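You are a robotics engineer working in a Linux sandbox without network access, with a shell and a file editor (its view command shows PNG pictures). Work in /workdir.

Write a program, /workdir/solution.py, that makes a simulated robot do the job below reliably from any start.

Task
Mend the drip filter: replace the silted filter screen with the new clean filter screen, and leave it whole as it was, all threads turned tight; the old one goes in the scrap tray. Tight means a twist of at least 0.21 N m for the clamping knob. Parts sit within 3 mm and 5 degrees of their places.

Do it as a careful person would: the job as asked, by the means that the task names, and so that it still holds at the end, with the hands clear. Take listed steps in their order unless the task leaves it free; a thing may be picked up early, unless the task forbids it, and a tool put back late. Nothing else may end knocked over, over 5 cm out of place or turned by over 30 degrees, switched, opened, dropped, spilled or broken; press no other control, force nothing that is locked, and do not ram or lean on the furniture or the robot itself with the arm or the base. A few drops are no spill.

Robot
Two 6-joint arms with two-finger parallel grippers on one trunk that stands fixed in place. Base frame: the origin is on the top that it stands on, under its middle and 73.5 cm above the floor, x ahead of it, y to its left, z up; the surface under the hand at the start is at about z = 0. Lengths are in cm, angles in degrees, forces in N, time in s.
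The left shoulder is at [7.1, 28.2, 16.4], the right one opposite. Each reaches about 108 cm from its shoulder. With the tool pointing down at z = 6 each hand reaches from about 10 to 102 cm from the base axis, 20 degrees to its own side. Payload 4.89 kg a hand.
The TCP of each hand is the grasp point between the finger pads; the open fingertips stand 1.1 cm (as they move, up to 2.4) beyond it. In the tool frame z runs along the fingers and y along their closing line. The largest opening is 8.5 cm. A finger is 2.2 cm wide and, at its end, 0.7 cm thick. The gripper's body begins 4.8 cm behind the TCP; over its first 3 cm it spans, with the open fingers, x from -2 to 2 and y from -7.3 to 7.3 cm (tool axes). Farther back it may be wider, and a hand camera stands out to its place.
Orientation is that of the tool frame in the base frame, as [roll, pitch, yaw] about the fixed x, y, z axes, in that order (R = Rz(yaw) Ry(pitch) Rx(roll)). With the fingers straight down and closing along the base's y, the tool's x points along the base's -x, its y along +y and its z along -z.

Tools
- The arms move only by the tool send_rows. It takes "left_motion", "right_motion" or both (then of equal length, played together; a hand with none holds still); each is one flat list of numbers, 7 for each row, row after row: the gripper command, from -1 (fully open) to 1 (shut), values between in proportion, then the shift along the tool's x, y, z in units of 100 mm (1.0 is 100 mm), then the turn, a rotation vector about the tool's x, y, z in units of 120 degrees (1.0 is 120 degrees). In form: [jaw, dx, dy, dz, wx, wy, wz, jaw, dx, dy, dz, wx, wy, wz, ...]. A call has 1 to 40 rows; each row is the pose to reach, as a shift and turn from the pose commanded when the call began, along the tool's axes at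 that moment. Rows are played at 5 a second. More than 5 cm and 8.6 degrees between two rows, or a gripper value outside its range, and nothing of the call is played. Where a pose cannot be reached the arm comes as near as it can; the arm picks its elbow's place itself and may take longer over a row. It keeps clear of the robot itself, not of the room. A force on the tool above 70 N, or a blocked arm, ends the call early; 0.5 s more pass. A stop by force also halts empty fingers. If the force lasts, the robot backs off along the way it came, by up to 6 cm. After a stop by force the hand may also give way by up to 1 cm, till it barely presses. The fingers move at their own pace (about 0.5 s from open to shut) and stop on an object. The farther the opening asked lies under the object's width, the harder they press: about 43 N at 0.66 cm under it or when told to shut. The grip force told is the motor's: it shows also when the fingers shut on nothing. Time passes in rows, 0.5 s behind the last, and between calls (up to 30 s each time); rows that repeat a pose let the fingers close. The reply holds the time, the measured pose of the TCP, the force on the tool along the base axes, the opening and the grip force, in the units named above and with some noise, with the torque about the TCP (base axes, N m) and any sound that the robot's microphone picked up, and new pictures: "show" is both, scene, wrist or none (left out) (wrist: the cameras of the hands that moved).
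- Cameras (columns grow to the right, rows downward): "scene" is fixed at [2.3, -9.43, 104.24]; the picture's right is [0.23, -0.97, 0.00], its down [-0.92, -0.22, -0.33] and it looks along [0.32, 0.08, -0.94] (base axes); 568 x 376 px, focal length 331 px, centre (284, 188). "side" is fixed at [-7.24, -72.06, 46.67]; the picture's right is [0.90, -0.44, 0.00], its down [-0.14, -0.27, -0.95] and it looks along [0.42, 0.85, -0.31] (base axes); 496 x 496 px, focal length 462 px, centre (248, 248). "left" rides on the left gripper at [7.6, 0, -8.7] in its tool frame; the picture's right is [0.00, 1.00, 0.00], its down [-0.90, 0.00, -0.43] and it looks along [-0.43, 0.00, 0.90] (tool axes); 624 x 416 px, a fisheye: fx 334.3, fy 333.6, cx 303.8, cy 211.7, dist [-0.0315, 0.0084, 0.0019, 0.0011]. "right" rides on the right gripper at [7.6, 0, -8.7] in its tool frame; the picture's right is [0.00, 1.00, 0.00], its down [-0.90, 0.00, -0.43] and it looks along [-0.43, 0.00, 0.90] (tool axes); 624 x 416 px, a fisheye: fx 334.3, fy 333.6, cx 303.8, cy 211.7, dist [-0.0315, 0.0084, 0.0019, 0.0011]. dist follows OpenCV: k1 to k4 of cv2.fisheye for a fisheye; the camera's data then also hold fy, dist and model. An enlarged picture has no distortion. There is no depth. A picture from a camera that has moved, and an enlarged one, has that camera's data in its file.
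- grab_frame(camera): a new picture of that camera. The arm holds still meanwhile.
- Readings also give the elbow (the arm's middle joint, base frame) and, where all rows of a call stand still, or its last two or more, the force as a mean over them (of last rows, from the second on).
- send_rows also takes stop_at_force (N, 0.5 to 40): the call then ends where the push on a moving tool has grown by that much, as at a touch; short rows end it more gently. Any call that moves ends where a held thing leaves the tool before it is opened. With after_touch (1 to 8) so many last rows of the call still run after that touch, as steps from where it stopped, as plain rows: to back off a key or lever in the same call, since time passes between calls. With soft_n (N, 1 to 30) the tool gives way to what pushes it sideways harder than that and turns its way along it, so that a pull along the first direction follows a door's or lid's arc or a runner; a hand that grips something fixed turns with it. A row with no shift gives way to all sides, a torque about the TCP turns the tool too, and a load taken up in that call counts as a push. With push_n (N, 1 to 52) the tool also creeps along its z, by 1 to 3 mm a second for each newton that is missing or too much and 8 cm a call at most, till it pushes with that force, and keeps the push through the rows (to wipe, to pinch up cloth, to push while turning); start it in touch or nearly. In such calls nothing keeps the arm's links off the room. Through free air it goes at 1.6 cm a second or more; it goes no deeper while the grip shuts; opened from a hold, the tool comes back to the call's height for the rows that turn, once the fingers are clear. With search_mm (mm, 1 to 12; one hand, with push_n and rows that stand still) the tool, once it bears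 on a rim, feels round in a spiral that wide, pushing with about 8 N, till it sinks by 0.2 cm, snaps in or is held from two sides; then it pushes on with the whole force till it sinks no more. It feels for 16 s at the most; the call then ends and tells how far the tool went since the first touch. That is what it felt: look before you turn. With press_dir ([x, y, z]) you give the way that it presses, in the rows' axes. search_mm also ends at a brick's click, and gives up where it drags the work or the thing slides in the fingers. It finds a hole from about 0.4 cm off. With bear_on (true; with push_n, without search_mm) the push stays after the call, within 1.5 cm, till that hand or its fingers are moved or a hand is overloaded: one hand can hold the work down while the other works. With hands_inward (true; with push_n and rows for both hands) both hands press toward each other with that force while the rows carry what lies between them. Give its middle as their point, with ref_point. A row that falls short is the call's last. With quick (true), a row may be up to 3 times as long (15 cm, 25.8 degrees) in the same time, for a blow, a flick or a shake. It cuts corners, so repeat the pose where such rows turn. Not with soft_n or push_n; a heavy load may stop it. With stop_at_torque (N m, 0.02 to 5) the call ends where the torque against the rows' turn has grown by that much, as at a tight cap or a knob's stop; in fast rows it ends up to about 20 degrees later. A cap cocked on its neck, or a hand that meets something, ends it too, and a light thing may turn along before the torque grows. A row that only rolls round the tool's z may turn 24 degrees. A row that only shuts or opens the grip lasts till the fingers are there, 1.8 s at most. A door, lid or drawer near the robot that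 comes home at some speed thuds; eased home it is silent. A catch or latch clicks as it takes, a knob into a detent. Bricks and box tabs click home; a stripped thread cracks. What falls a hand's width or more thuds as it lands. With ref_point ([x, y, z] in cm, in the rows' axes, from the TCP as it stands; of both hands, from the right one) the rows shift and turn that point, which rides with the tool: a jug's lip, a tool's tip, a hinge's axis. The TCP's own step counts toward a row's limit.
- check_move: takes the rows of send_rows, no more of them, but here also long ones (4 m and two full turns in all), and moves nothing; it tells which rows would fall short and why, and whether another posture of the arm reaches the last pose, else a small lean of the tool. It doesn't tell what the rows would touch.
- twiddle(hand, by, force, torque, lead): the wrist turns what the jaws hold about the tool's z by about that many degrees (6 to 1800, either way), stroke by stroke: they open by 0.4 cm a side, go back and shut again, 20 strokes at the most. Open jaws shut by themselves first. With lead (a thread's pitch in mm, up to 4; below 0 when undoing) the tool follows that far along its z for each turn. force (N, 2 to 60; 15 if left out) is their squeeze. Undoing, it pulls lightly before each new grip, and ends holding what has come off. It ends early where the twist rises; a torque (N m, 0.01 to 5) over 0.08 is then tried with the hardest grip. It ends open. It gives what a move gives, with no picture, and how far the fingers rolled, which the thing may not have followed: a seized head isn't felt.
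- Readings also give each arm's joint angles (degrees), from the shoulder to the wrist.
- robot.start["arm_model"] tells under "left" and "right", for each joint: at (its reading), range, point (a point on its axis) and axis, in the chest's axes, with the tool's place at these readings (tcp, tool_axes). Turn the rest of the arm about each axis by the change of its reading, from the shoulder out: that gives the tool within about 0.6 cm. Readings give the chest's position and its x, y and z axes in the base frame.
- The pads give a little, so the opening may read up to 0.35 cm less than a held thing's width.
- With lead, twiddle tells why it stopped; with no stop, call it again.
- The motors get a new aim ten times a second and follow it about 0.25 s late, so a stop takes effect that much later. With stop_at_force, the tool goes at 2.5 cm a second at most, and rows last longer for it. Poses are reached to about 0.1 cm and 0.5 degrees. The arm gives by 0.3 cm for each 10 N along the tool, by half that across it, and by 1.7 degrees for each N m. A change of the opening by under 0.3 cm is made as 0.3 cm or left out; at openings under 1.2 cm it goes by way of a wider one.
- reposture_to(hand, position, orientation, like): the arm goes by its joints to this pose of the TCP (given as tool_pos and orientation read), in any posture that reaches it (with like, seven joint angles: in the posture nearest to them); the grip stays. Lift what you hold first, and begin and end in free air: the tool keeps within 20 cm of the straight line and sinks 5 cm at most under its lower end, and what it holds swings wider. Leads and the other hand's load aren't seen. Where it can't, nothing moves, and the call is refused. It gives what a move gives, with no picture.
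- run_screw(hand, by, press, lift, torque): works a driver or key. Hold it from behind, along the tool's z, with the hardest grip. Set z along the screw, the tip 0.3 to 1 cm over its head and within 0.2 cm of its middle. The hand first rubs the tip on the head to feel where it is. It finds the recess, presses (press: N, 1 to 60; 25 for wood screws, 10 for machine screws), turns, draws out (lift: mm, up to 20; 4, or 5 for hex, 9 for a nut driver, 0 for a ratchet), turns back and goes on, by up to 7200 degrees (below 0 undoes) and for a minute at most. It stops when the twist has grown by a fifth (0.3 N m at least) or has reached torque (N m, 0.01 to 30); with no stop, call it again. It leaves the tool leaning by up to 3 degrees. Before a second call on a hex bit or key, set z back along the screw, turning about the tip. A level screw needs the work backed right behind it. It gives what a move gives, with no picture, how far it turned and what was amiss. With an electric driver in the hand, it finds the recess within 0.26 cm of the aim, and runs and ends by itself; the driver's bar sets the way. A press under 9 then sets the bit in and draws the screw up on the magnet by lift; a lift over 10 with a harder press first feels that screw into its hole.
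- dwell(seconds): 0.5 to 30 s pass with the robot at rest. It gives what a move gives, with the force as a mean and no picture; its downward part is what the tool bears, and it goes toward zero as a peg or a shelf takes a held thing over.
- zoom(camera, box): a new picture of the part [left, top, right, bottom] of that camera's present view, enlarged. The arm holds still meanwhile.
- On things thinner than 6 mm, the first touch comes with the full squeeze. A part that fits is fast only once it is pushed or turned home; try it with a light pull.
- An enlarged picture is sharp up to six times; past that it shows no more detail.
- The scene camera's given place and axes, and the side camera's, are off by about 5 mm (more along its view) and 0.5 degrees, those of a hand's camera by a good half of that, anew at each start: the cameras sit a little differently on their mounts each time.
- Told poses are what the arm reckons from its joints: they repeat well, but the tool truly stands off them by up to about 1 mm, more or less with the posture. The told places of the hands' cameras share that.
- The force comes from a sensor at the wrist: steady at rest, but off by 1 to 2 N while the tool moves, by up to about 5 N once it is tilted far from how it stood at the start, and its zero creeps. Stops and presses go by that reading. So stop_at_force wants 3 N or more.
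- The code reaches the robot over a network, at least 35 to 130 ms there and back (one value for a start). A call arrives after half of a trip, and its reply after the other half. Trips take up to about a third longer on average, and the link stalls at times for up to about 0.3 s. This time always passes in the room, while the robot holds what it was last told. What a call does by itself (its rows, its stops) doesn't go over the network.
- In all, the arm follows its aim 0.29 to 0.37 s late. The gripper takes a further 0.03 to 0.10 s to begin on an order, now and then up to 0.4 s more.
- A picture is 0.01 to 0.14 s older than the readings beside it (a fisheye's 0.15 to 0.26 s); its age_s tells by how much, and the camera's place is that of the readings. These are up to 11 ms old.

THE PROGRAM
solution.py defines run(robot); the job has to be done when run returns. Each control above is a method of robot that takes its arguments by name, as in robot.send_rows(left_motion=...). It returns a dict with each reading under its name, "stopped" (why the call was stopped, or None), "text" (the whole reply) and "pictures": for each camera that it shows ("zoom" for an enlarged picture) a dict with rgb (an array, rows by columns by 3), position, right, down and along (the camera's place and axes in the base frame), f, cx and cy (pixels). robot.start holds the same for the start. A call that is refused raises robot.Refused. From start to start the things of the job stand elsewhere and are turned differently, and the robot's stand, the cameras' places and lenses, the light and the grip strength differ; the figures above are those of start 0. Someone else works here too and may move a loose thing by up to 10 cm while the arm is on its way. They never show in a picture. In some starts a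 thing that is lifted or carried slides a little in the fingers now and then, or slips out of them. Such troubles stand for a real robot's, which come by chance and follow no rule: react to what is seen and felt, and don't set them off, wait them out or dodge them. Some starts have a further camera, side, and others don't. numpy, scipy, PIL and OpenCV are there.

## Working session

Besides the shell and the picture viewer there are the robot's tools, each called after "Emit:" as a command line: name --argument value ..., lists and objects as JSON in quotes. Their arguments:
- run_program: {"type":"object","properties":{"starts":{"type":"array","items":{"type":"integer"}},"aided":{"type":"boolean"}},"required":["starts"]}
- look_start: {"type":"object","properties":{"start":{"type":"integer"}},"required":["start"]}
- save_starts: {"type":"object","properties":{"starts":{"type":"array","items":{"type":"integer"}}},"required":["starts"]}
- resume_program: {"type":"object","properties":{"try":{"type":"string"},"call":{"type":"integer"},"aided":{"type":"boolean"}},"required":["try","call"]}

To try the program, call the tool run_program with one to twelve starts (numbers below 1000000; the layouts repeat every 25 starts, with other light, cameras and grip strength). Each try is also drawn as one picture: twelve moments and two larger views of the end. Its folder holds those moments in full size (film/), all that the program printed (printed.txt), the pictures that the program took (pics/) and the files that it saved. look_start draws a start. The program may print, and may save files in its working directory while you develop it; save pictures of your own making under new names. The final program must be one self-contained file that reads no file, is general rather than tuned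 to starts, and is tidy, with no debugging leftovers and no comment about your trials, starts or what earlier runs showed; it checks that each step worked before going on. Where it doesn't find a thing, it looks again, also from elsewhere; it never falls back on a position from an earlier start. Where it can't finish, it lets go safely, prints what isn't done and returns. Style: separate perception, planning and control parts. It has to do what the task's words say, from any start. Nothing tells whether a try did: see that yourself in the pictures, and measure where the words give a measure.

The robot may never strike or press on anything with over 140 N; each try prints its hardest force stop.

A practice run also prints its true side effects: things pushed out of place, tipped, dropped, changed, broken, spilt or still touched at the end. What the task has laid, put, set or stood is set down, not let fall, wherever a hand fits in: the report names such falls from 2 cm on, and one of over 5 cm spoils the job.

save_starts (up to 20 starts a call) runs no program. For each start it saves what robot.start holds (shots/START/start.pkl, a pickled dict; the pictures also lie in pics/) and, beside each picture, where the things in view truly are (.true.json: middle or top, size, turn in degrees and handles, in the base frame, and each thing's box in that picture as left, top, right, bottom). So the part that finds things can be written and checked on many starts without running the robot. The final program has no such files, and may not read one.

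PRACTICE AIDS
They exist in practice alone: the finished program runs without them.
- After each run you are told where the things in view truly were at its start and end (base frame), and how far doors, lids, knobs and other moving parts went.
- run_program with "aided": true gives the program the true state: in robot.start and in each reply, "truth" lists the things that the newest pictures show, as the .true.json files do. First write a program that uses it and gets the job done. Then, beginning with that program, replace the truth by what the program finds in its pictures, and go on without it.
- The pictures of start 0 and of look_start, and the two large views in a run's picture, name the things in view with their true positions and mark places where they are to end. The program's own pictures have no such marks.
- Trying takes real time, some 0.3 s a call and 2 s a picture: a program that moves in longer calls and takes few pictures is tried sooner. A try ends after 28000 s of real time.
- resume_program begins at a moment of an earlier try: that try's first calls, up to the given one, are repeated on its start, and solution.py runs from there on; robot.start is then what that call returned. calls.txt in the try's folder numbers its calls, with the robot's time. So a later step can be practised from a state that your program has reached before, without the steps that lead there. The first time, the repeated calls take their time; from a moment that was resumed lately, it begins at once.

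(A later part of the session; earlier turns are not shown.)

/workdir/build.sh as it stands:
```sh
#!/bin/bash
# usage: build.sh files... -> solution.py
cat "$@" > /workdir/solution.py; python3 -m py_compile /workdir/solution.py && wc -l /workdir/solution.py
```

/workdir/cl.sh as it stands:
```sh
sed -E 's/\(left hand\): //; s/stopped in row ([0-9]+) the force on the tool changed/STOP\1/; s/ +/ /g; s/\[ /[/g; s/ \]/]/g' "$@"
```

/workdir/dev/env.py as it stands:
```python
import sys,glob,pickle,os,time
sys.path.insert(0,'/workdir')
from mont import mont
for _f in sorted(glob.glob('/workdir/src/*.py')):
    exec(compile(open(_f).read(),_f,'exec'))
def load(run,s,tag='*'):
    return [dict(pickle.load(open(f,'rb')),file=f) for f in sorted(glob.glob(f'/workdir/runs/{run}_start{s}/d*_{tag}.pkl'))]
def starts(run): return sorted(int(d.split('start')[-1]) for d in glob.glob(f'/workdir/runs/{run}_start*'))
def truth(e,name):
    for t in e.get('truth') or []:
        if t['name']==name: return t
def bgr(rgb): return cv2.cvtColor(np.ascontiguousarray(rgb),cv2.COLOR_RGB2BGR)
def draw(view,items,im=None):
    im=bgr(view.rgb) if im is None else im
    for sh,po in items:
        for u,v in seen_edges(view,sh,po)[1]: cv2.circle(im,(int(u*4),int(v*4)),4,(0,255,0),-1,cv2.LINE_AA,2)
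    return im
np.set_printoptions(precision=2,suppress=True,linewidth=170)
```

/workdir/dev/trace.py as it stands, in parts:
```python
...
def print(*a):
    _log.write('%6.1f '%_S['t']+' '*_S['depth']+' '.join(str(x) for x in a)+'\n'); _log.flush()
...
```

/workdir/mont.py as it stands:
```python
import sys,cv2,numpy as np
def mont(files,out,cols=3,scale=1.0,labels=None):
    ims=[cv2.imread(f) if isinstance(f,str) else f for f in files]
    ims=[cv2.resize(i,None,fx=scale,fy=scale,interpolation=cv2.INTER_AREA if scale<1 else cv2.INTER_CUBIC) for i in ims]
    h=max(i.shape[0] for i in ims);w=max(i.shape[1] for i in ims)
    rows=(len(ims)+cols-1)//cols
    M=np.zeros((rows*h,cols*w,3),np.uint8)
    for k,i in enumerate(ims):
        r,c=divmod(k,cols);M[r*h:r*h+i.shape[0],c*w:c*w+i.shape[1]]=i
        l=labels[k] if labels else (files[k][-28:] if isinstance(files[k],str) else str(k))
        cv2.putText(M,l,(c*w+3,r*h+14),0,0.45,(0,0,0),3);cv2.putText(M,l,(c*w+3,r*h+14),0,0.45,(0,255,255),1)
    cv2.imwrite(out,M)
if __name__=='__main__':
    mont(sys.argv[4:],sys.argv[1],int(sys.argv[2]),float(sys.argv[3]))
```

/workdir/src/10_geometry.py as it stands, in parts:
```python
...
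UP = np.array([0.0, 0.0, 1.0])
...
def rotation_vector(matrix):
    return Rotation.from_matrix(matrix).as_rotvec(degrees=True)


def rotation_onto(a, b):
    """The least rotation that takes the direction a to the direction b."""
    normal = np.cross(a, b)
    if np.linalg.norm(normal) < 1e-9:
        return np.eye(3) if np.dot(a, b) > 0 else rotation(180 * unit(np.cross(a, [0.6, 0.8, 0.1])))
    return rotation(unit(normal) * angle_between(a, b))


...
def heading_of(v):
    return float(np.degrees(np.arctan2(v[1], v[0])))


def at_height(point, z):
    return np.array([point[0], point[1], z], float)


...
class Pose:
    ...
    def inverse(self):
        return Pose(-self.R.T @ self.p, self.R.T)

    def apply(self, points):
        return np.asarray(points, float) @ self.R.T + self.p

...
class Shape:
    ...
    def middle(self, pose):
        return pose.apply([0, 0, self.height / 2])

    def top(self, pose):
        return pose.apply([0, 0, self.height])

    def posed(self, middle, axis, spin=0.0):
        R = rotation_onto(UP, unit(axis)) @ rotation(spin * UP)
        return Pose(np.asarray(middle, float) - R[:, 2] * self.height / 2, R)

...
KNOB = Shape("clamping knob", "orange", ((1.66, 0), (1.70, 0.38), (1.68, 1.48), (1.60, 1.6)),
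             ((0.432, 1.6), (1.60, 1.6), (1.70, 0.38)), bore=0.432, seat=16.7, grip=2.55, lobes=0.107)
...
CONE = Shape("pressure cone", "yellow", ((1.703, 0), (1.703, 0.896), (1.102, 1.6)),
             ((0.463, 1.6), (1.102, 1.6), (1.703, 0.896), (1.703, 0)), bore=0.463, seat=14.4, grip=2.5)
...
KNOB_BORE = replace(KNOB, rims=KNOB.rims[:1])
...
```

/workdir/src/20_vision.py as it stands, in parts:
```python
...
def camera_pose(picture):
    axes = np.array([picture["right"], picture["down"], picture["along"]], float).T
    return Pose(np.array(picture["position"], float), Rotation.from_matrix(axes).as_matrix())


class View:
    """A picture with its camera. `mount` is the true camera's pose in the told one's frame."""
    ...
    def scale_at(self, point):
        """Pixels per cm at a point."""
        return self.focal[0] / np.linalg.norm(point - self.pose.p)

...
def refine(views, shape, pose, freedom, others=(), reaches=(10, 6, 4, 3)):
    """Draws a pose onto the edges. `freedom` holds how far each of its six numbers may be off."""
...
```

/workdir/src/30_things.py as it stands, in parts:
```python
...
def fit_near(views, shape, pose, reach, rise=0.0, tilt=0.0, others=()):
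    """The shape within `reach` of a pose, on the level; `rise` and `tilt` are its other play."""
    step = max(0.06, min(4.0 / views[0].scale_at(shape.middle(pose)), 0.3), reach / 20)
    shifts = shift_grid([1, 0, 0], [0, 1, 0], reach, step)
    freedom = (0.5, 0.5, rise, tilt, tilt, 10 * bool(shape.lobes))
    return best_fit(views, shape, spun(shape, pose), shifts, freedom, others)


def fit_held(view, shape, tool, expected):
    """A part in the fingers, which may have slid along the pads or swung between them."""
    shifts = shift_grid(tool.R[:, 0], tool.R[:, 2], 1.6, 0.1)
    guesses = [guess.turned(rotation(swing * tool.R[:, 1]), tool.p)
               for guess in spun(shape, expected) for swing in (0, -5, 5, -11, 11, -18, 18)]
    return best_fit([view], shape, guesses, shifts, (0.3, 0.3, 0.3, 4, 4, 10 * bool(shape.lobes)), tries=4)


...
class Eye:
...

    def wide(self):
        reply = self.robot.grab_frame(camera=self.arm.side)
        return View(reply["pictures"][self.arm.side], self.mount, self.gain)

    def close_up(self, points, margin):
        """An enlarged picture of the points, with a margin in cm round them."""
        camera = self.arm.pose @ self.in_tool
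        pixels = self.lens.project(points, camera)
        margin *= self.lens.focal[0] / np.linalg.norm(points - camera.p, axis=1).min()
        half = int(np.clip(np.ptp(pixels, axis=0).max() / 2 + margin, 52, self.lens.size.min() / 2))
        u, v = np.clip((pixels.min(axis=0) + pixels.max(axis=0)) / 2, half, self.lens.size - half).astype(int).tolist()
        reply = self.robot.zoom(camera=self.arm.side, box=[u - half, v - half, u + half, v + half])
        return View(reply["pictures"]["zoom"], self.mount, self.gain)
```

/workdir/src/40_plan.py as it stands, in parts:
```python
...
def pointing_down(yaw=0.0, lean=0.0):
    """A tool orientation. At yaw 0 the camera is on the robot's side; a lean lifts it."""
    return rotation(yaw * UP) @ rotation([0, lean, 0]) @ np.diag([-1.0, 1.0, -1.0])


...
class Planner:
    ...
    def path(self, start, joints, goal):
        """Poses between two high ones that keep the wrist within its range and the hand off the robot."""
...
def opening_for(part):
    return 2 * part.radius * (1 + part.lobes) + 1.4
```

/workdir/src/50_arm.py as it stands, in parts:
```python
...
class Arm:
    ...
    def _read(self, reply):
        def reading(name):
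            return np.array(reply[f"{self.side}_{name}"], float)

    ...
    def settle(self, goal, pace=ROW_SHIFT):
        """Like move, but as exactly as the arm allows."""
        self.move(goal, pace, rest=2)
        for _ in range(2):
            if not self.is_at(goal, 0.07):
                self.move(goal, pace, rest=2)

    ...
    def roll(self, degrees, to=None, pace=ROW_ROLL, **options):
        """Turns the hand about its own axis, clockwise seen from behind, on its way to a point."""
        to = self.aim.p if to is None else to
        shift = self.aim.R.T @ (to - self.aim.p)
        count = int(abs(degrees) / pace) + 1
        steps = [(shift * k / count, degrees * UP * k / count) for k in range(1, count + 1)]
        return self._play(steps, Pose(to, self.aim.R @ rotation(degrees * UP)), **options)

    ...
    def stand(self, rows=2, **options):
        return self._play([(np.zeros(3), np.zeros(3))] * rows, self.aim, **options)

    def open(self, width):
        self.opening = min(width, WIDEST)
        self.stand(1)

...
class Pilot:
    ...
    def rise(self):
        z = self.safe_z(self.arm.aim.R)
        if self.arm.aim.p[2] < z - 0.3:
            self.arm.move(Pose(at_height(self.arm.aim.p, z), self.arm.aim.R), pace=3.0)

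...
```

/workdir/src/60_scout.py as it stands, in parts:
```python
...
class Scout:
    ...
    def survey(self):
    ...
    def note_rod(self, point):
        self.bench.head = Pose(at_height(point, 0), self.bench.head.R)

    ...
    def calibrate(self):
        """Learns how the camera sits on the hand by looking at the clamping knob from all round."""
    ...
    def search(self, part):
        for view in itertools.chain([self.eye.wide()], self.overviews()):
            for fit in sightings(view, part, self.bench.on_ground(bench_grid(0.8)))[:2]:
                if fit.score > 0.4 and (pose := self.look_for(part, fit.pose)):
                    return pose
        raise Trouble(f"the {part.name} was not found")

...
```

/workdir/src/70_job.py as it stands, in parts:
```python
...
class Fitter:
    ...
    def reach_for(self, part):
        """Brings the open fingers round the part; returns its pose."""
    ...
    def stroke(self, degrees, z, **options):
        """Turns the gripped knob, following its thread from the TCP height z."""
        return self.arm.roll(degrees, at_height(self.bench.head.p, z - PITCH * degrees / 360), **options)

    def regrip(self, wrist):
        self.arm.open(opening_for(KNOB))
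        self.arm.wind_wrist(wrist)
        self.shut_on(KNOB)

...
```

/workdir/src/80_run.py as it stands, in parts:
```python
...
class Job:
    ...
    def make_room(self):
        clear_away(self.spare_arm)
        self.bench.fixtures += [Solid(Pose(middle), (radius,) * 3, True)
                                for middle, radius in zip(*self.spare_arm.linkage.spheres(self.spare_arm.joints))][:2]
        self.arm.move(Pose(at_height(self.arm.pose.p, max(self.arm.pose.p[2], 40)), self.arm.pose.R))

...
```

```bash
cd /workdir && tail -25 runs/010_start22/log.txt | cut -c1-200; for s in 0 13 17 18; do echo == $s; grep -E "While|Done|Not done|Traceback|Error" runs/010_start$s/log.txt | cut -c1-160 | head -24; done
```

```text
 322.0  fit_near #43 pressure cone 0.98 [41.82 26.59  1.56] tilt 0.1 err [-0.08  0.19 -0.14] true tilt 0
 326.2  fit_near #44 pressure cone 0.90 [41.85 26.57  1.64] tilt 0.1 err [-0.05  0.17 -0.06] true tilt 0
 331.4  fit_near #45 pressure cone 0.94 [41.85 26.57  1.63] tilt 0.0 err [-0.05  0.17 -0.07] true tilt 0
 332.9  shut_on w 3.12 F [-0.7 -0.1  1.3]
 335.2 put_on_rod
 341.1  fit_near #46 rod 0.91 [37.92  4.17 12.15] tilt 0.0 err [-0.08  0.17  2.75] true tilt 0
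 341.1  fit_held #47 pressure cone 0.40 moved [ 0.2   0.06 -0.19] swing 4.4 tilt 4.9 err [-0.19  0.01  0.14] true tilt 0
 341.1 While trying to fit the pressure cone: it is unclear how the pressure cone sits in the fingers.
 341.1 put_on_rod
 342.9  fit_near #48 rod 0.93 [37.92  4.16 12.15] tilt 0.0 err [-0.08  0.16  2.75] true tilt 0
 342.9  fit_held #49 pressure cone 0.40 moved [ 0.19  0.06 -0.17] swing 4.5 tilt 4.9 err [-0.17  0.01  0.11] true tilt 0
 342.9 While trying to fit the pressure cone: it is unclear how the pressure cone sits in the fingers.
 342.9 put_on_rod
 344.7  fit_near #50 rod 0.92 [37.92  4.17 12.15] tilt 0.0 err [-0.08  0.17  2.75] true tilt 0
 344.7  fit_held #51 pressure cone 0.47 moved [ 0.18  0.07 -0.17] swing 5.2 tilt 5.6 err [-0.17  0.02  0.12] true tilt 0
 344.7 While trying to fit the pressure cone: it is unclear how the pressure cone sits in the fingers.
 344.7 put_on_rod
 346.5  fit_near #52 rod 0.92 [37.92  4.17 12.15] tilt 0.0 err [-0.08  0.17  2.75] true tilt 0
 346.5  fit_held #53 pressure cone 0.42 moved [ 0.2   0.06 -0.2 ] swing 4.7 tilt 5.1 err [-0.19  0.01  0.14] true tilt 0
 346.5 While trying to fit the pressure cone: it is unclear how the pressure cone sits in the fingers.
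 346.5 put_on_rod
 348.3  fit_near #54 rod 0.92 [37.92  4.17 12.15] tilt 0.0 err [-0.08  0.17  2.75] true tilt 0
 348.3  fit_held #55 pressure cone 0.33 moved [-1.47  0.01  1.63] swing 13.1 tilt 13.1 err [ 1.48 -0.05 -1.7 ] true tilt 0
 348.3 While trying to fit the pressure cone: it is unclear how the pressure cone sits in the fingers.
 348.3 Not done: fit the pressure cone; fit the housing; screw the clamping knob tight
== 0
   9.1 Done: clear the other arm away.
  12.4 Done: find the things.
  47.9 Done: calibrate the camera.
 187.0 Done: take off the clamping knob.
 228.1 Done: take off the housing.
 264.4 Done: take off the pressure cone.
 305.9 Done: put the silted screen in the scrap tray.
 344.0 Done: fit the clean screen.
 352.6 While trying to fit the pressure cone: the pressure cone is no longer where it was.
 388.2 Done: fit the pressure cone.
 428.6 Done: fit the housing.
 604.6 While trying to screw the clamping knob tight: the clamping knob does not come down.
 614.8 While trying to screw the clamping knob tight: the part slipped out of the fingers.
 653.8 While trying to screw the clamping knob tight: [ 47.2 -13.9  42.9] is out of reach.
 692.2 While trying to screw the clamping knob tight: [ 47.2 -13.9  42.9] is out of reach.
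 728.3 While trying to screw the clamping knob tight: [ 47.2 -13.9  42.9] is out of reach.
 765.8 While trying to screw the clamping knob tight: [ 47.2 -13.9  42.9] is out of reach.
 765.8 Not done: screw the clamping knob tight
== 13
   9.5 Done: clear the other arm away.
  13.0 Done: find the things.
  48.5 Done: calibrate the camera.
 185.0 Done: take off the clamping knob.
 228.8 Done: take off the housing.
 263.6 Done: take off the pressure cone.
 310.7 Done: put the silted screen in the scrap tray.
 347.1 Done: fit the clean screen.
 384.6 Done: fit the pressure cone.
 426.2 Done: fit the housing.
 460.6 While trying to screw the clamping knob tight: the clamping knob did not go onto the rod.
 634.8 While trying to screw the clamping knob tight: the clamping knob does not come down.
 641.3 While trying to screw the clamping knob tight: there is no room for the hand.
 641.3 While trying to screw the clamping knob tight: there is no room for the hand.
 641.3 While trying to screw the clamping knob tight: there is no room for the hand.
 641.3 While trying to screw the clamping knob tight: there is no room for the hand.
 641.3 Not done: screw the clamping knob tight
== 17
   9.8 Done: clear the other arm away.
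  14.3 Done: find the things.
  57.0 Done: calibrate the camera.
 190.3 Done: take off the clamping knob.
 235.5 Done: take off the housing.
 268.1 Done: take off the pressure cone.
 308.0 Done: put the silted screen in the scrap tray.
 349.1 Done: fit the clean screen.
 379.1 Done: fit the pressure cone.
 414.4 Done: fit the housing.
 591.9 While trying to screw the clamping knob tight: the clamping knob does not come down.
 619.8 While trying to screw the clamping knob tight: [ 47.1 -14.1  43. ] is out of reach.
 638.5 While trying to screw the clamping knob tight: [ 47.1 -14.1  43. ] is out of reach.
 658.3 While trying to screw the clamping knob tight: [ 47.1 -14.1  43. ] is out of reach.
 679.0 While trying to screw the clamping knob tight: [ 47.1 -14.1  43. ] is out of reach.
 695.8 While trying to screw the clamping knob tight: [ 47.1 -14.1  43. ] is out of reach.
 695.8 Not done: screw the clamping knob tight
== 18
   7.7 Done: clear the other arm away.
  10.4 Done: find the things.
  43.2 Done: calibrate the camera.
 148.8 Done: take off the clamping knob.
 186.2 Done: take off the housing.
 224.4 Done: take off the pressure cone.
 268.5 Done: put the silted screen in the scrap tray.
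 307.8 Done: fit the clean screen.
 344.9 Done: fit the pressure cone.
 381.8 Done: fit the housing.
 558.5 While trying to screw the clamping knob tight: the clamping knob does not come down.
 580.5 While trying to screw the clamping knob tight: [ 47.1 -13.9  43. ] is out of reach.
 598.3 While trying to screw the clamping knob tight: [ 47.1 -13.9  43. ] is out of reach.
 616.2 While trying to screw the clamping knob tight: [ 47.1 -13.9  43. ] is out of reach.
 632.5 While trying to screw the clamping knob tight: [ 47.1 -13.9  43. ] is out of reach.
 646.1 While trying to screw the clamping knob tight: [ 47.1 -13.9  43. ] is out of reach.
 646.1 Not done: screw the clamping knob tight
```

```bash
cd /workdir && cat dev/show.py; cat > dev/t5.py <<'EOF'
exec(open('/workdir/dev/env.py').read())
E=load('010',22)
ims=[]
for e in E:
    n=int(os.path.basename(e['file'])[1:4])
    if n in (45,46,47,49):
        ims.append(cv2.resize(bgr(e['pic']['rgb']),(500,500)))
cv2.imwrite('/workdir/v/a.png',np.hstack(ims))
EOF
python3 dev/t5.py; sed -n '/^ *4[2-9][0-9].* start_thread/,$p' runs/010_start13/log.txt | ./cl.sh | cut -c1-170 | head -90
```

```text
import sys,glob,pickle,cv2
sys.path.insert(0,'/workdir')
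from mont import mont
fs=sorted(glob.glob(sys.argv[2]))
ims=[cv2.cvtColor(pickle.load(open(f,'rb'))['pic']['rgb'],cv2.COLOR_RGB2BGR) for f in fs]
mont(ims,sys.argv[1],int(sys.argv[3]),float(sys.argv[4]),[f.split('/')[-1][:-4] for f in fs])bash: ./cl.sh: Permission denied
```

View /workdir/v/a.png

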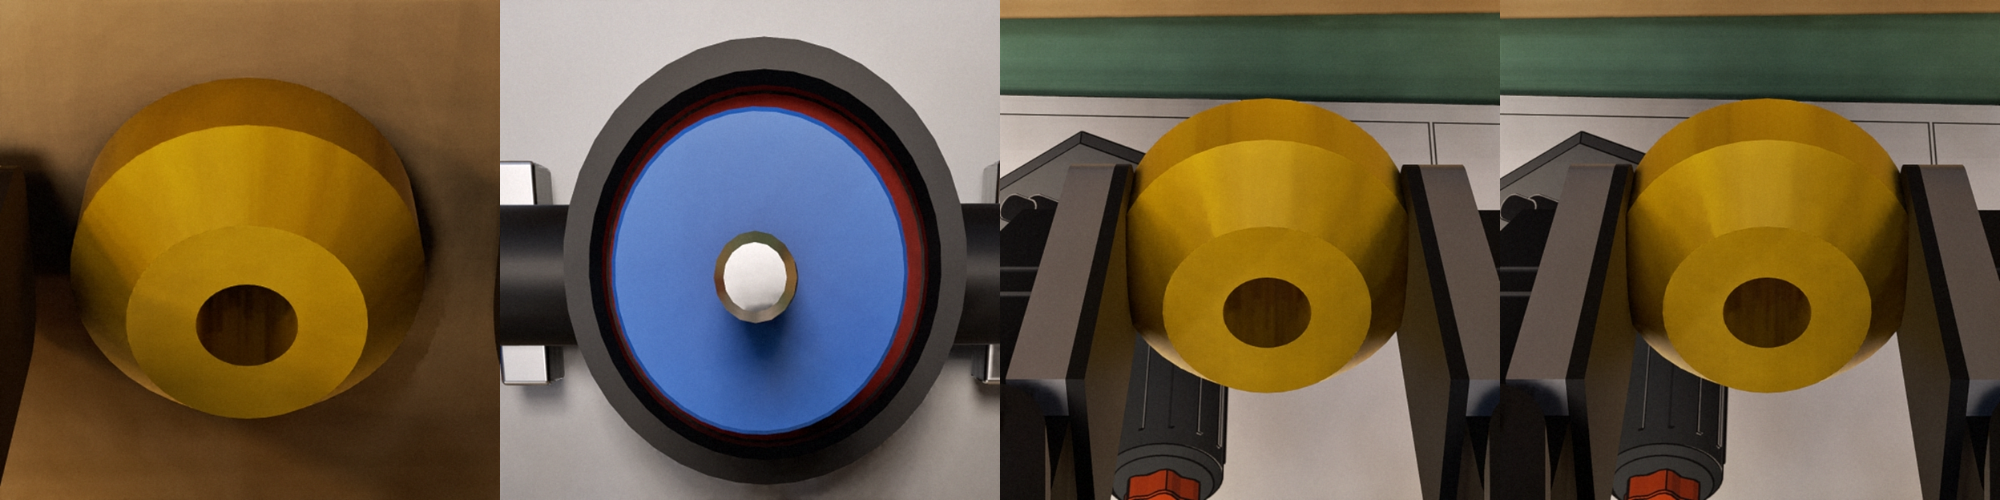

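```bash
cd /workdir && chmod +x cl.sh; cat > dev/t5.py <<'EOF'
exec(open('/workdir/dev/env.py').read())
E={int(os.path.basename(e['file'])[1:4]):e for e in load('010',22)}
def V(e): return View(e['pic'],Pose(*e['mount']),e['gain'])
e0,e=E[45],E[47]
t0=Pose(*e0['tool']); tool=Pose(*e['tool'])
f0=fit_near([V(e0)],CONE,CONE.posed([41.85,26.57,1.63],UP),0.6,0.3,2.0)
hold=t0.inverse()@f0.pose
print(f0.score,hold.p,hold.axis)
ex=tool@hold
v=V(e)
tr=truth(e,'pressure cone'); print(tr['centre'],CONE.middle(ex),tool.p, e['mount'][0], rotation_vector(e['mount'][1]))
f=fit_held(v,CONE,tool,ex)
g=refine([v],CONE,ex,(0.3,0.3,0.3,4,4,0))
g2=refine([v],CONE,ex,(0.3,0.3,0.3,4,4,0),reaches=(25,15,10,6,4,3))
print(f.score,g.score,g2.score,tool.R.T@(g2.pose.p-ex.p),g2.pose.tilt, v.scale_at(ex.p))
cv2.imwrite('/workdir/v/a.png',np.hstack([draw(v,[(CONE,p)]) for p in (ex,f.pose,g2.pose)]))
EOF
python3 dev/t5.py; grep solve_mount runs/010_start*/log.txt | cut -c1-200;  sed -n '/^ *4[2-9][0-9].* start_thread/,$p' runs/010_start13/log.txt | ./cl.sh | cut -c1-170 | head -80
```

```text
0.9359565405153585 [ 0.03 -0.04  2.53] [-0.  0. -1.]
[45.5, 4.2, 20.9] [45.51  4.16 20.83] [45.54  4.2  22.56] [-0.   -0.07  0.16] [-0.1   0.03 -0.24]
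0.7299028066744578 0.8532094957268231 0.8510376016357895 [0.02 0.16 0.  ] 0.6108665772618656 103.7694923845927
runs/010_start0/log.txt:  47.9 solve_mount [0.09 0.07 0.02] [-0.2  -0.36  0.26] [39.03 14.4  18.3 ] err 0.010
runs/010_start13/log.txt:  48.5 solve_mount [0.05 0.23 0.02] [-0.34 -0.32  0.23] [38.44  8.45 18.3 ] err 0.009
runs/010_start17/log.txt:  57.0 solve_mount [-0.21  0.21 -0.02] [ 0.13  0.41 -0.06] [24.93 21.89 18.3 ] err 0.006
runs/010_start18/log.txt:  43.2 solve_mount [ 0.01 -0.16  0.21] [-0.32 -0.2  -0.24] [36.8   5.54 18.3 ] err 0.007
runs/010_start2/log.txt:  49.9 solve_mount [-0.12  0.08 -0.2 ] [-0.29 -0.12 -0.08] [28.23 11.88 18.3 ] err 0.011
runs/010_start22/log.txt:  46.7 solve_mount [-0.   -0.07  0.16] [-0.1   0.03 -0.24] [37.97  4.08 18.3 ] err 0.013
 446.7 start_thread
 453.8 fit_held #60 clamping knob 0.86 moved [0.16 0.05 0.] swing 0.5 tilt 0.9 err [0.03 -0.11 0.05] true tilt 1
 457.1 fit_held #61 clamping knob 0.86 moved [0.01 -0.03 -0.03] swing 0.2 tilt 0.4 err [0.03 -0.1 0.07] true tilt 1
 460.6 stop: stopped in row 5 the force on the too [38.3, 8.55, 20.41] [-1.4, -0.9, 0.0] [0.0, -0.3, 0.03] 3.17
 460.6 fit_held #62 clamping knob 0.87 moved [0.02 0.02 -0.06] swing 0.6 tilt 0.2 err [0.11 -0.12 0.07] true tilt 0
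 460.6 lower_to False underside [38.41 8.39 17.87] rod [38.41 8.43] F [-1.4 -0.9 0.]
 460.6 While trying to screw the clamping knob tight: the clamping knob did not go onto the rod.
 470.9 fit_near #63 rod 0.90 [38.42 8.42 12.15] tilt 0.0 err [0.02 -0.08 2.75] true tilt 0
 470.9 start_thread
 475.5 fit_held #64 clamping knob 0.87 moved [-0. 0.01 0.07] swing 0.0 tilt 1.6 err [0.04 -0.13 0.09] true tilt 1
 478.3 fit_held #65 clamping knob 0.87 moved [-0.01 -0.02 0.02] swing 0.1 tilt 0.1 err [0.07 -0.13 0.07] true tilt 1
 484.5 stop: stopped in row 5 the force on the too [38.36, 8.54, 20.14] [-1.2, -0.2, 0.9] [0.03, -0.25, 0.04] 3.17
 484.5 lower_to True underside [38.49 8.38 17.51] rod [38.42 8.42] F [-1.2 -0.2 0.9]
 495.7 run_down
 506.3 fit_near #66 clamping knob 0.88 [38.43 8.33 18.32] tilt 0.4 err [0.03 -0.17 0.22] true tilt 0
 511.5 fit_near #67 clamping knob 0.89 [38.39 8.41 18.24] tilt 0.4 err [-0.01 -0.09 0.14] true tilt 0
 516.8 fit_near #68 clamping knob 0.88 [38.4 8.37 18.22] tilt 0.2 err [-0. -0.13 0.12] true tilt 0
 521.1 shut_on w 3.35 F [3. -0.5 -0.1]
 525.6 stroke [38.45 8.43 19.87] F [2.2 3.3 -0.1] M [0.02 -0.12 0.04]
 527.2 stop: stopped in row 5 the force on the too [38.45, 8.44, 19.87] [-0.3, 0.6, -0.1] [0.01, -0.06, -0.01] 3.35
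 535.5 shut_on w 3.41 F [2.5 0.1 0.9]
 539.2 stroke [38.48 8.42 19.82] F [5.5 6.5 0.2] M [-0.07 -0.33 0.04]
 546.0 shut_on w 3.41 F [2.2 2.2 -0.4]
 549.7 stroke [38.48 8.42 19.71] F [5.5 3.9 -0.5] M [0. -0.37 0.04]
 556.2 shut_on w 3.41 F [1.6 3.4 0.]
 559.9 stroke [38.45 8.43 19.61] F [2.1 3.6 -0.6] M [-0.1 -0.24 0.05]
 566.5 shut_on w 3.35 F [2. 5.1 0.4]
 570.2 stroke [38.46 8.39 19.5] F [2.5 2.9 0.9] M [0.05 -0.3 0.05]
 577.4 shut_on w 3.28 F [3. 4.5 -0.3]
 586.3 stroke [38.34 8.38 19.39] F [-1.8 5.3 -0.3] M [-0.15 -0.41 0.08]
 593.9 shut_on w 3.25 F [2. 3.1 -0.1]
 595.2 stop: stopped in row 4 the torque grew by t [38.41, 8.32, 19.35] [-1.3, 0.2, 0.9] [-0.05, -0.21, -0.22] 3.17
 595.2 stroke [38.41 8.32 19.35] F [-1.3 0.2 0.9] M [-0.05 -0.21 -0.22]
 597.9 mean_twist 3: -0.060 w 3.17 lag 0.6
 601.9 shut_on w 3.35 F [-1.4 -0.3 0.5]
 602.8 stop: stopped in row 2 the torque grew by t [38.42, 8.33, 19.36] [-1.5, -0.8, 1.1] [0.14, -0.29, -0.15] 3.28
 602.8 stroke [38.42 8.33 19.36] F [-1.5 -0.8 1.1] M [0.14 -0.29 -0.15]
 605.6 mean_twist 3: -0.043 w 3.28 lag 0.4
 608.9 shut_on w 3.33 F [-0.8 0.1 -0.8]
 610.1 stop: stopped in row 3 the torque grew by t [38.4, 8.31, 19.37] [-1.8, -0.4, -0.4] [0.03, -0.32, -0.19] 3.17
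 610.1 stroke [38.4 8.31 19.37] F [-1.8 -0.4 -0.4] M [0.03 -0.32 -0.19]
 612.9 mean_twist 3: -0.073 w 3.17 lag 0.5
 616.2 shut_on w 3.35 F [-1.9 -0.4 -0.2]
 617.1 stop: stopped in row 2 the torque grew by t [38.41, 8.31, 19.39] [-0.7, 0.3, 0.0] [-0.02, -0.12, -0.11] 3.25
 617.1 stroke [38.41 8.31 19.39] F [-0.7 0.3 0.] M [-0.02 -0.12 -0.11]
 619.9 mean_twist 3: -0.077 w 3.25 lag 0.3
 623.2 shut_on w 3.25 F [-0.5 -0.2 -0.2]
 624.4 stop: stopped in row 3 the torque grew by t [38.4, 8.3, 19.4] [-1.3, -0.2, -0.5] [0.07, -0.24, -0.18] 3.17
 624.4 stroke [38.4 8.3 19.4] F [-1.3 -0.2 -0.5] M [0.07 -0.24 -0.18]
 627.1 mean_twist 3: -0.053 w 3.17 lag 0.3
 631.1 shut_on w 3.33 F [-0.3 1.7 0.5]
 632.1 stop: stopped in row 2 the torque grew by t [38.41, 8.28, 19.41] [-1.0, 0.5, 0.1] [-0.05, -0.1, -0.1] 3.25
 632.1 stroke [38.41 8.28 19.41] F [-1. 0.5 0.1] M [-0.05 -0.1 -0.1]
 634.8 mean_twist 3: -0.037 w 3.25 lag 0.2
 634.8 While trying to screw the clamping knob tight: the clamping knob does not come down.
 634.8 take clamping knob
 641.3 fit_near #69 clamping knob 0.24 [39.32 8.89 18.13] tilt 1.8 err [0.82 0.39 -2.17] true tilt 0
 641.3 sightings #70 clamping knob 0.65[64.1 6.3 0.8] 0.29[42.8 15.6 2.2] 0.28[43. 15.9 1.7]
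 641.3 While trying to screw the clamping knob tight: there is no room for the hand.
 641.3 take clamping knob
 641.3 sightings #71 clamping knob 0.64[64.1 6.3 0.8] 0.28[42.8 15.6 2.2] 0.28[42.9 15.9 1.7]
 641.3 While trying to screw the clamping knob tight: there is no room for the hand.
 641.3 take clamping knob
 641.3 sightings #72 clamping knob 0.65[64.1 6.3 0.8] 0.29[42.8 15.6 2.2] 0.27[42.9 15.9 1.7]
 641.3 While trying to screw the clamping knob tight: there is no room for the hand.
 641.3 take clamping knob
 641.3 sightings #73 clamping knob 0.65[64.1 6.3 0.8] 0.28[42.8 15.7 2.2] 0.28[42.9 15.9 1.7]
 641.3 While trying to screw the clamping knob tight: there is no room for the hand.
 641.3 Not done: screw the clamping knob tight
```

View /workdir/v/a.png

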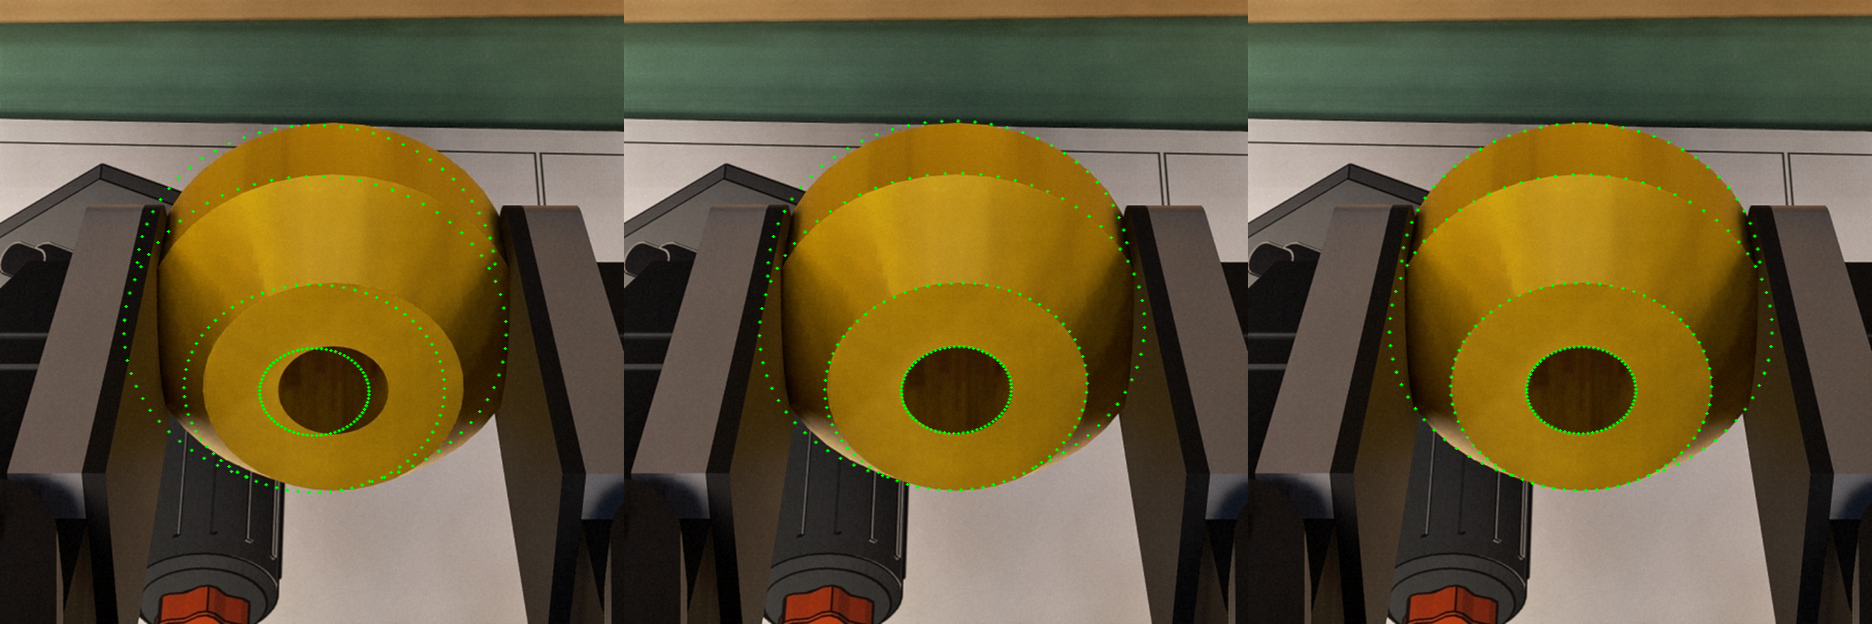

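```bash
cd /workdir && for s in 22 13 2 0 17 18; do echo == $s; grep -E "fit_held" runs/010_start$s/log.txt | ./cl.sh | awk '{$1="";$2="";print}' | sed -E 's/true tilt.*//; s/clamping |pressure |screen //; s/swing [0-9.]+ //' | awk 'NR%2==1' | cut -c1-110 | head -8; done
```

```text
== 22
  #14 knob 0.83 moved [0.08 0.14 0.03] tilt 0.5 err [-0.03 0.2 0.03] 
  #20 housing 0.81 moved [0.01 0.09 0.02] tilt 0.2 err [-0. 0.13 -0.1] 
  #26 cone 0.88 moved [0.02 0.03 -0.02] tilt 0.1 err [-0.05 0.18 -0.07] 
  #32 silted 0.76 moved [-0. 0.1 0.01] tilt 0.1 err [-0.07 0.11 -0.] 
  #39 clean 0.83 moved [-0.05 0.07 -0.02] tilt 0.1 err [-0.07 0.16 -0.01] 
  #47 cone 0.40 moved [0.2 0.06 -0.19] tilt 4.9 err [-0.19 0.01 0.14] 
  #51 cone 0.47 moved [0.18 0.07 -0.17] tilt 5.6 err [-0.17 0.02 0.12] 
  #55 cone 0.33 moved [-1.47 0.01 1.63] tilt 13.1 err [1.48 -0.05 -1.7] 
== 13
  #14 knob 0.82 moved [-0.02 -0.06 0.04] tilt 0.7 err [0.03 -0.03 0.08] 
  #20 housing 0.85 moved [0.02 -0.03 -0.] tilt 0.2 err [0.06 -0.07 -0.] 
  #26 cone 0.93 moved [-0. -0.03 -0.03] tilt 0.1 err [0. -0.1 -0.06] 
  #32 silted 0.78 moved [-0.01 -0.08 -0.01] tilt 0.0 err [0.04 -0.07 0.05] 
  #39 clean 0.86 moved [0. -0.13 -0.02] tilt 0.2 err [0.01 -0.11 0.02] 
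  #46 cone 0.91 moved [0. -0.08 -0.04] tilt 0.3 err [0.03 -0.09 -0.01] 
  #53 housing 0.84 moved [0.02 -0.05 -0.02] tilt 0.2 err [0.05 -0.09 -0.] 
  #60 knob 0.86 moved [0.16 0.05 0.] tilt 0.9 err [0.03 -0.11 0.05] 
== 2
  #14 knob 0.80 moved [0.05 -0.04 0.01] tilt 0.4 err [-0.11 0.01 0.02] 
  #20 housing 0.74 moved [0.01 0. -0.03] tilt 0.1 err [-0.06 -0.04 -0.] 
  #26 cone 0.88 moved [-0.03 -0.09 0.01] tilt 0.1 err [-0.1 -0.08 -0.03] 
  #32 silted 0.74 moved [0. -0.03 -0.] tilt 0.2 err [-0.04 -0.03 -0.1] 
  #39 clean 0.82 moved [-0.03 -0.01 0.03] tilt 0.1 err [-0.05 -0.05 0.01] 
  #46 cone 0.85 moved [0.02 -0.07 0.02] tilt 0.3 err [-0.05 -0.06 -0.07] 
  #53 housing 0.78 moved [0.01 -0.09 0.01] tilt 0.1 err [-0.04 0.02 -0.09] 
  #60 knob 0.82 moved [-0.11 0.14 -0.03] tilt 0.9 err [0.01 -0.03 0.1] 
== 0
  #14 knob 0.82 moved [0.12 -0.14 0.05] tilt 1.1 err [-0.12 -0.09 0.03] 
  #20 housing 0.83 moved [0.01 -0.04 0.01] tilt 0.2 err [-0. -0.13 -0.01] 
  #26 cone 0.88 moved [-0.04 -0.03 0.02] tilt 0.1 err [-0.01 -0.11 -0.03] 
  #32 silted 0.80 moved [0.02 -0.07 0.] tilt 0.2 err [0.01 -0.14 -0.07] 
  #39 clean 0.86 moved [0.21 -0.11 -0.01] tilt 0.1 err [0.03 -0.07 -0.03] 
  #50 cone 0.87 moved [0.03 -0.15 0.01] tilt 0.5 err [-0. -0.14 0.01] 
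  #57 housing 0.84 moved [0.03 -0.13 0.4] tilt 0.2 err [-0.07 -0.15 -0.03] 
  #64 knob 0.80 moved [0.02 0.16 -0.46] tilt 0.1 err [-0.01 -0.11 0.04] 
== 17
  #14 knob 0.81 moved [-0.1 0.07 -0.02] tilt 0.1 err [0.08 0.09 0.12] 
  #20 housing 0.84 moved [-0.05 0.1 1.24] tilt 0.3 err [0.12 0.02 -0.01] 
  #26 cone 0.93 moved [0.05 0.08 -0.05] tilt 0.4 err [0.09 0.04 -0.05] 
  #32 silted 0.79 moved [-0.02 0.08 0.02] tilt 0.0 err [0.09 0.06 -0.06] 
  #39 clean 0.87 moved [-0.02 0.02 0.01] tilt 0.1 err [0.11 0.06 0.03] 
  #46 cone 0.92 moved [0.02 0.07 -0.02] tilt 0.4 err [0.13 0.07 0.02] 
  #53 housing 0.83 moved [0.04 0.1 0.04] tilt 0.2 err [0.09 0.04 0.01] 
  #60 knob 0.81 moved [0.15 -0.19 0.04] tilt 1.5 err [0.19 0.05 0.06] 
== 18
  #14 knob 0.78 moved [-0.04 -0.09 -0.03] tilt 0.1 err [0.05 -0.11 0.] 
  #20 housing 0.81 moved [0.02 -0.1 -0.01] tilt 0.2 err [0.01 -0.1 -0.06] 
  #26 cone 0.89 moved [-0.01 0.01 -0.03] tilt 0.2 err [0.05 -0.07 -0.04] 
  #32 silted 0.76 moved [0.03 -0.05 -0.02] tilt 0.3 err [0.05 -0.03 0.04] 
  #39 clean 0.83 moved [0. -0.04 -0.02] tilt 0.0 err [0.02 -0.1 -0.03] 
  #46 cone 0.85 moved [-0.01 -0.1 -0.07] tilt 0.7 err [-0.01 -0.1 -0.06] 
  #53 housing 0.79 moved [0.02 -0.02 0.] tilt 0.4 err [0.04 -0.03 -0.07] 
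  #60 knob 0.83 moved [0.11 -0.03 -0.01] tilt 2.6 err [0.11 -0.07 0.08] 
```

```bash
cd /workdir && cat > dev/t6.py <<'EOF'
exec(open('/workdir/dev/env.py').read())
np.set_printoptions(precision=3)
import re
for s in (22,13,0,17):
    E={int(os.path.basename(e['file'])[1:4]):e for e in load('010',s)}
    L=[l for l in open(f'/workdir/runs/010_start{s}/log.txt') if 'fit_near' in l and 'knob' in l][:8]
    ns=[int(re.search(r'#(\d+)',l).group(1)) for l in L]
    M=Pose(*E[ns[-1]+1]['mount'])
    print(s,truth(E[ns[0]],'clamping knob')['centre'])
    for n in ns:
        e=E[n]; v=View(e['pic'],M,e['gain']); tool=Pose(*e['tool'])
        tr=truth(e,'clamping knob')['centre']
        f=fit_near([v],KNOB,KNOB.posed(tr,UP),0.6)
        b=refine([v], KNOB_BORE, f.pose, (0.2, 0.2, 0, 0, 0, 0), reaches=(6, 4, 3))
        print(' ',n,tool.p,round(heading_of(-tool.R[:,0]),2),rotation_vector(rotation_onto(-UP,tool.axis))[:2],'knob',KNOB.top(b.pose),'in tool',tool.inverse().apply(KNOB.top(b.pose)), 'cam in tool',(tool.inverse()@v.told).p)
EOF
python3 dev/t6.py
```

```text
22 [38.0, 3.9, 17.5]
  2 [37.64  3.88 30.  ] -0.1 [-0.1  0.1] knob [37.971  4.076 18.3  ] in tool [-0.351  0.217 11.699] cam in tool [ 7.685  0.092 -8.627]
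  3 [45.57  4.08 27.97] -0.1 [-0.1  0.1] knob [37.963  4.094 18.3  ] in tool [7.591 0.017 9.683] cam in tool [ 7.685  0.122 -8.597]
  4 [45.47  4.14 22.52] -0.1 [-0.1  0.1] knob [37.955  4.071 18.3  ] in tool [ 7.507 -0.075  4.233] cam in tool [ 7.695  0.102 -8.607]
  5 [37.91  9.99 24.02] -0.1 [-0.1  0.1] knob [37.979  4.096 18.3  ] in tool [-0.09  -5.884  5.73 ] cam in tool [ 7.675  0.112 -8.607]
  6 [37.91 -1.9  23.98] -0.1 [-0.1  0. ] knob [37.982  4.065 18.3  ] in tool [-0.061  5.975  5.67 ] cam in tool [ 7.66   0.092 -8.62 ]
  7 [37.9   4.06 22.53] -89.9 [-0.2 -0.1] knob [37.979  4.072 18.3  ] in tool [0.026 0.072 4.23 ] cam in tool [ 7.71  -0.011 -8.627]
  8 [37.94  4.07 22.46] 90.1 [-0.1 -0. ] knob [37.977  4.096 18.3  ] in tool [-0.033 -0.037  4.16 ] cam in tool [ 7.535  0.033 -8.617]
  9 [37.93  4.06 22.5 ] 0.2 [-0.   0.1] knob [37.95   4.096 18.3  ] in tool [-0.028  0.036  4.2  ] cam in tool [ 7.675  0.117 -8.617]
13 [38.4, 8.5, 17.5]
  2 [37.73  8.43 30.04] 0.0 [-0.1 -0. ] knob [38.436  8.439 18.3  ] in tool [-0.706  0.03  11.74 ] cam in tool [ 7.57  -0.065 -8.6  ]
  3 [45.65  8.49 27.96] 0.0 [-0.1 -0. ] knob [38.441  8.452 18.3  ] in tool [ 7.209 -0.021  9.66 ] cam in tool [ 7.56  -0.075 -8.64 ]
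  4 [45.67  8.46 22.48] 0.0 [-0.1 -0. ] knob [38.438  8.434 18.3  ] in tool [ 7.232 -0.018  4.18 ] cam in tool [ 7.55  -0.095 -8.61 ]
  5 [38.25 14.39 24.02] -0.0 [-0.1  0. ] knob [38.43   8.457 18.3  ] in tool [-0.18  -5.923  5.73 ] cam in tool [ 7.57  -0.045 -8.61 ]
  6 [38.22  2.37 24.01] 0.0 [0.1 0. ] knob [38.451  8.454 18.3  ] in tool [-0.231  6.074  5.721] cam in tool [ 7.59  -0.065 -8.6  ]
  7 [38.19  8.37 22.51] -89.7 [-0.001  0.2  ] knob [38.442  8.461 18.3  ] in tool [0.09  0.267 4.209] cam in tool [ 7.56   0.059 -8.63 ]
  8 [38.43  8.39 22.48] 89.8 [-0.1  0.1] knob [38.432  8.453 18.3  ] in tool [-0.07  -0.009  4.18 ] cam in tool [ 7.675 -0.072 -8.627]
  9 [38.45  8.45 22.53] 0.2 [-0.   0.1] knob [38.455  8.462 18.3  ] in tool [-0.012  0.012  4.23 ] cam in tool [ 7.575 -0.034 -8.617]
0 [39.1, 14.5, 17.5]
  2 [38.71 14.6  30.  ] 0.1 [-0.   0.1] knob [39.023 14.406 18.3  ] in tool [-0.333 -0.195 11.699] cam in tool [ 7.725 -0.117 -8.607]
  3 [46.48 14.48 27.99] 0.1 [-0.   0.1] knob [39.031 14.403 18.3  ] in tool [ 7.432 -0.064  9.703] cam in tool [ 7.675 -0.137 -8.577]
  4 [46.53 14.34 22.52] 0.1 [-0.   0.1] knob [39.022 14.397 18.3  ] in tool [7.501 0.07  4.233] cam in tool [ 7.685 -0.117 -8.597]
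  5 [38.97 20.29 24.05] 0.1 [-0.   0.1] knob [39.027 14.401 18.3  ] in tool [-0.056 -5.889  5.75 ] cam in tool [ 7.685 -0.117 -8.607]
  6 [38.96  8.29 24.01] 0.1 [-0.   0.1] knob [39.023 14.393 18.3  ] in tool [-0.083  6.103  5.71 ] cam in tool [ 7.695 -0.127 -8.597]
  7 [38.91 14.35 22.54] -89.9 [0. 0.] knob [39.046 14.407 18.3  ] in tool [0.057 0.136 4.24 ] cam in tool [ 7.51  -0.017 -8.6  ]
  8 [39.   14.43 22.5 ] 89.9 [ 0.1 -0. ] knob [39.023 14.426 18.3  ] in tool [ 0.012 -0.023  4.2  ] cam in tool [ 7.755  0.026 -8.564]
  9 [39.   14.39 22.48] 0.1 [-0.1 -0.1] knob [39.026 14.381 18.3  ] in tool [-0.019 -0.002  4.18 ] cam in tool [ 7.685 -0.132 -8.613]
17 [24.8, 21.8, 17.5]
  2 [24.67 21.68 30.03] 0.0 [ 0.2 -0.1] knob [24.932 21.883 18.3  ] in tool [-0.241  0.162 11.731] cam in tool [ 7.545  0.07  -8.603]
  3 [32.38 21.95 28.05] 0.0 [-0.1 -0. ] knob [24.924 21.895 18.3  ] in tool [ 7.456 -0.038  9.75 ] cam in tool [ 7.53   0.075 -8.57 ]
  4 [32.35 22.02 22.5 ] 0.1 [-0.1 -0. ] knob [24.934 21.894 18.3  ] in tool [ 7.416 -0.106  4.2  ] cam in tool [ 7.53   0.068 -8.58 ]
  5 [24.8  28.09 24.03] -0.0 [-0.1  0. ] knob [24.93 21.89 18.3 ] in tool [-0.13  -6.19   5.741] cam in tool [ 7.54   0.045 -8.61 ]
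  6 [24.74 16.08 23.98] -0.0 [-0.1  0. ] knob [24.925 21.901 18.3  ] in tool [-0.185  5.831  5.67 ] cam in tool [ 7.54   0.075 -8.61 ]
  7 [24.74 22.12 22.5 ] -90.0 [0.1 0.1] knob [24.921 21.887 18.3  ] in tool [-0.24   0.188  4.199] cam in tool [ 7.685  0.085 -8.577]
  8 [24.99 21.9  22.46] 90.2 [-0.1 -0. ] knob [24.93  21.884 18.3  ] in tool [0.009 0.06  4.16 ] cam in tool [ 7.565 -0.104 -8.587]
  9 [24.93 21.81 22.5 ] -0.1 [-0.1  0. ] knob [24.914 21.893 18.3  ] in tool [0.016 0.091 4.2  ] cam in tool [ 7.55   0.052 -8.59 ]
```

```bash
cd /workdir && python3 - <<'EOF'
import re
p='src/30_things.py'; s=open(p).read()
old=s[s.index('    def wide(self):'):s.index('    def close_up(self')]
new='''    def _view(self, reply, name):
        """The reply's picture, with the camera's place reckoned from the tool's reading."""
        picture = reply["pictures"][name]
        place = reply[f"{self.arm.side}_tool_pos"] - camera_pose(picture).R @ self.in_tool.inverse().p
        return View({**picture, "position": place}, self.mount, self.gain)

    def wide(self):
        return self._view(self.robot.grab_frame(camera=self.arm.side), self.arm.side)

'''
s=s.replace(old,new)
s=s.replace('''        reply = self.robot.zoom(camera=self.arm.side, box=[u - half, v - half, u + half, v + half])
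        return View(reply["pictures"]["zoom"], self.mount, self.gain)
''','''        return self._view(self.robot.zoom(camera=self.arm.side, box=[u - half, v - half, u + half, v + half]), "zoom")
''')
open(p,'w').write(s)
EOF
python3 - <<'EOF'
import pickle,glob
e=pickle.load(open(sorted(glob.glob('/workdir/runs/010_start22/d047*'))[0],'rb'))
print({k:v for k,v in e['pic'].items() if k!='rgb'})
print(e['truth'][:3])
EOF
grep -n "zoom\|grab" runs/010_start22/calls.txt | head -3 | cut -c1-400; ls runs/010_start22 | grep -v '^d[0-9]'
```

```text
{'position': array([37.89,  4.39, 31.17]), 'right': array([ 0.0047,  1.    , -0.0037]), 'down': array([ 0.9042, -0.0028,  0.4272]), 'along': array([ 0.4271, -0.0054, -0.9042]), 'f': 1385.6, 'cx': 334.1, 'cy': 53.7, 'age_s': 0.244}
[{'name': 'filter head', 'centre': [38.0, 4.0, 9.4], 'size': [22.8, 11.0, 17.0], 'yaw': -90.0, 'tilt': 0, 'foot_top_z': [0.9, 17.9]}, {'name': 'clean filter screen', 'centre': [38.0, 4.0, 10.4], 'size': [3.3, 3.3, 8.0], 'yaw': 11.0, 'tilt': 0, 'foot_top_z': [6.4, 14.4]}, {'name': 'pressure cone', 'centre': [45.5, 4.2, 20.9], 'size': [3.1, 3.1, 1.6], 'yaw': -90.0, 'tilt': 0, 'foot_top_z': [20.1, 21.7]}]
8:8 11.5 s grab_frame
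11:11 15.5 s zoom
14:14 18.4 s zoom
calls.txt
film
film.png
log.txt
pics
printed.txt
solution.py
```

```bash
cd /workdir && cat > dev/x1.py <<'EOF'
def DEV(j):
    a,f,sc=j.arm,j.fitter,j.scout
    j.make_room(); sc.survey(); j.calibrate()
    def yaw(tag):
        sc.eye.wide(); t=_S['truth'].get('clamping knob'); h=_S['truth'].get('filter head')
        print(tag,'knob',t and (t['yaw'],t['centre']),'head',h and (h['yaw'],h['centre']),'j6',a.joints[6],'w',a.width)
    pose=f.reach_for(KNOB); sc.note_rod(pose.p); z=a.aim.p[2]
    yaw('start')
    def slow(n,step=3.0):
        for i in range(n):
            a.roll(step); m=[a.moment[2]]
            for _ in range(5): a.stand(1); m.append(a.moment[2])
            print('step',i,np.array(m),'mean %.2f'%np.mean(m[1:]),'w',a.width,'lag %.1f'%rotation_vector(a.pose.R@a.aim.R.T)[2],'F',a.force)
            if np.mean(m[1:])>0.36: break
        yaw('after slow')
    for variant in 'ABC':
        f.regrip(-100); f.stroke(-200,z); z1=a.aim.p[2]; yaw('undone'); print(a.force,a.moment)
        f.regrip(155)
        if variant=='A':
            f.stroke(300,z1,pace=8,stop_at_torque=0.14)
            for _ in range(4): a.stand(1); print(a.moment,a.joints[6],a.width)
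            yaw('stopped'); f.regrip(60); slow(20)
        else:
            if variant=='C': f.stroke(300,z1,pace=22,stop_at_torque=0.14); yaw('stopped'); f.regrip(0)
            r=j.robot.twiddle(hand='left',by=400,force=30,torque=0.33,lead=1.25); a._read(r); a.aim=a.pose; a.opening=a.width
            print(r['text'][:900]); yaw('twiddled')
            a.open(opening_for(KNOB)); a.settle(Pose(at_height(j.bench.head.p,z),pointing_down(0)))
            f.regrip(60); slow(12)
        a.open(opening_for(KNOB)); yaw('open')
    j.pilot.rise()
EOF
./build.sh src/*.py dev/trace.py dev/x1.py
```

```text
1560 /workdir/solution.py
```

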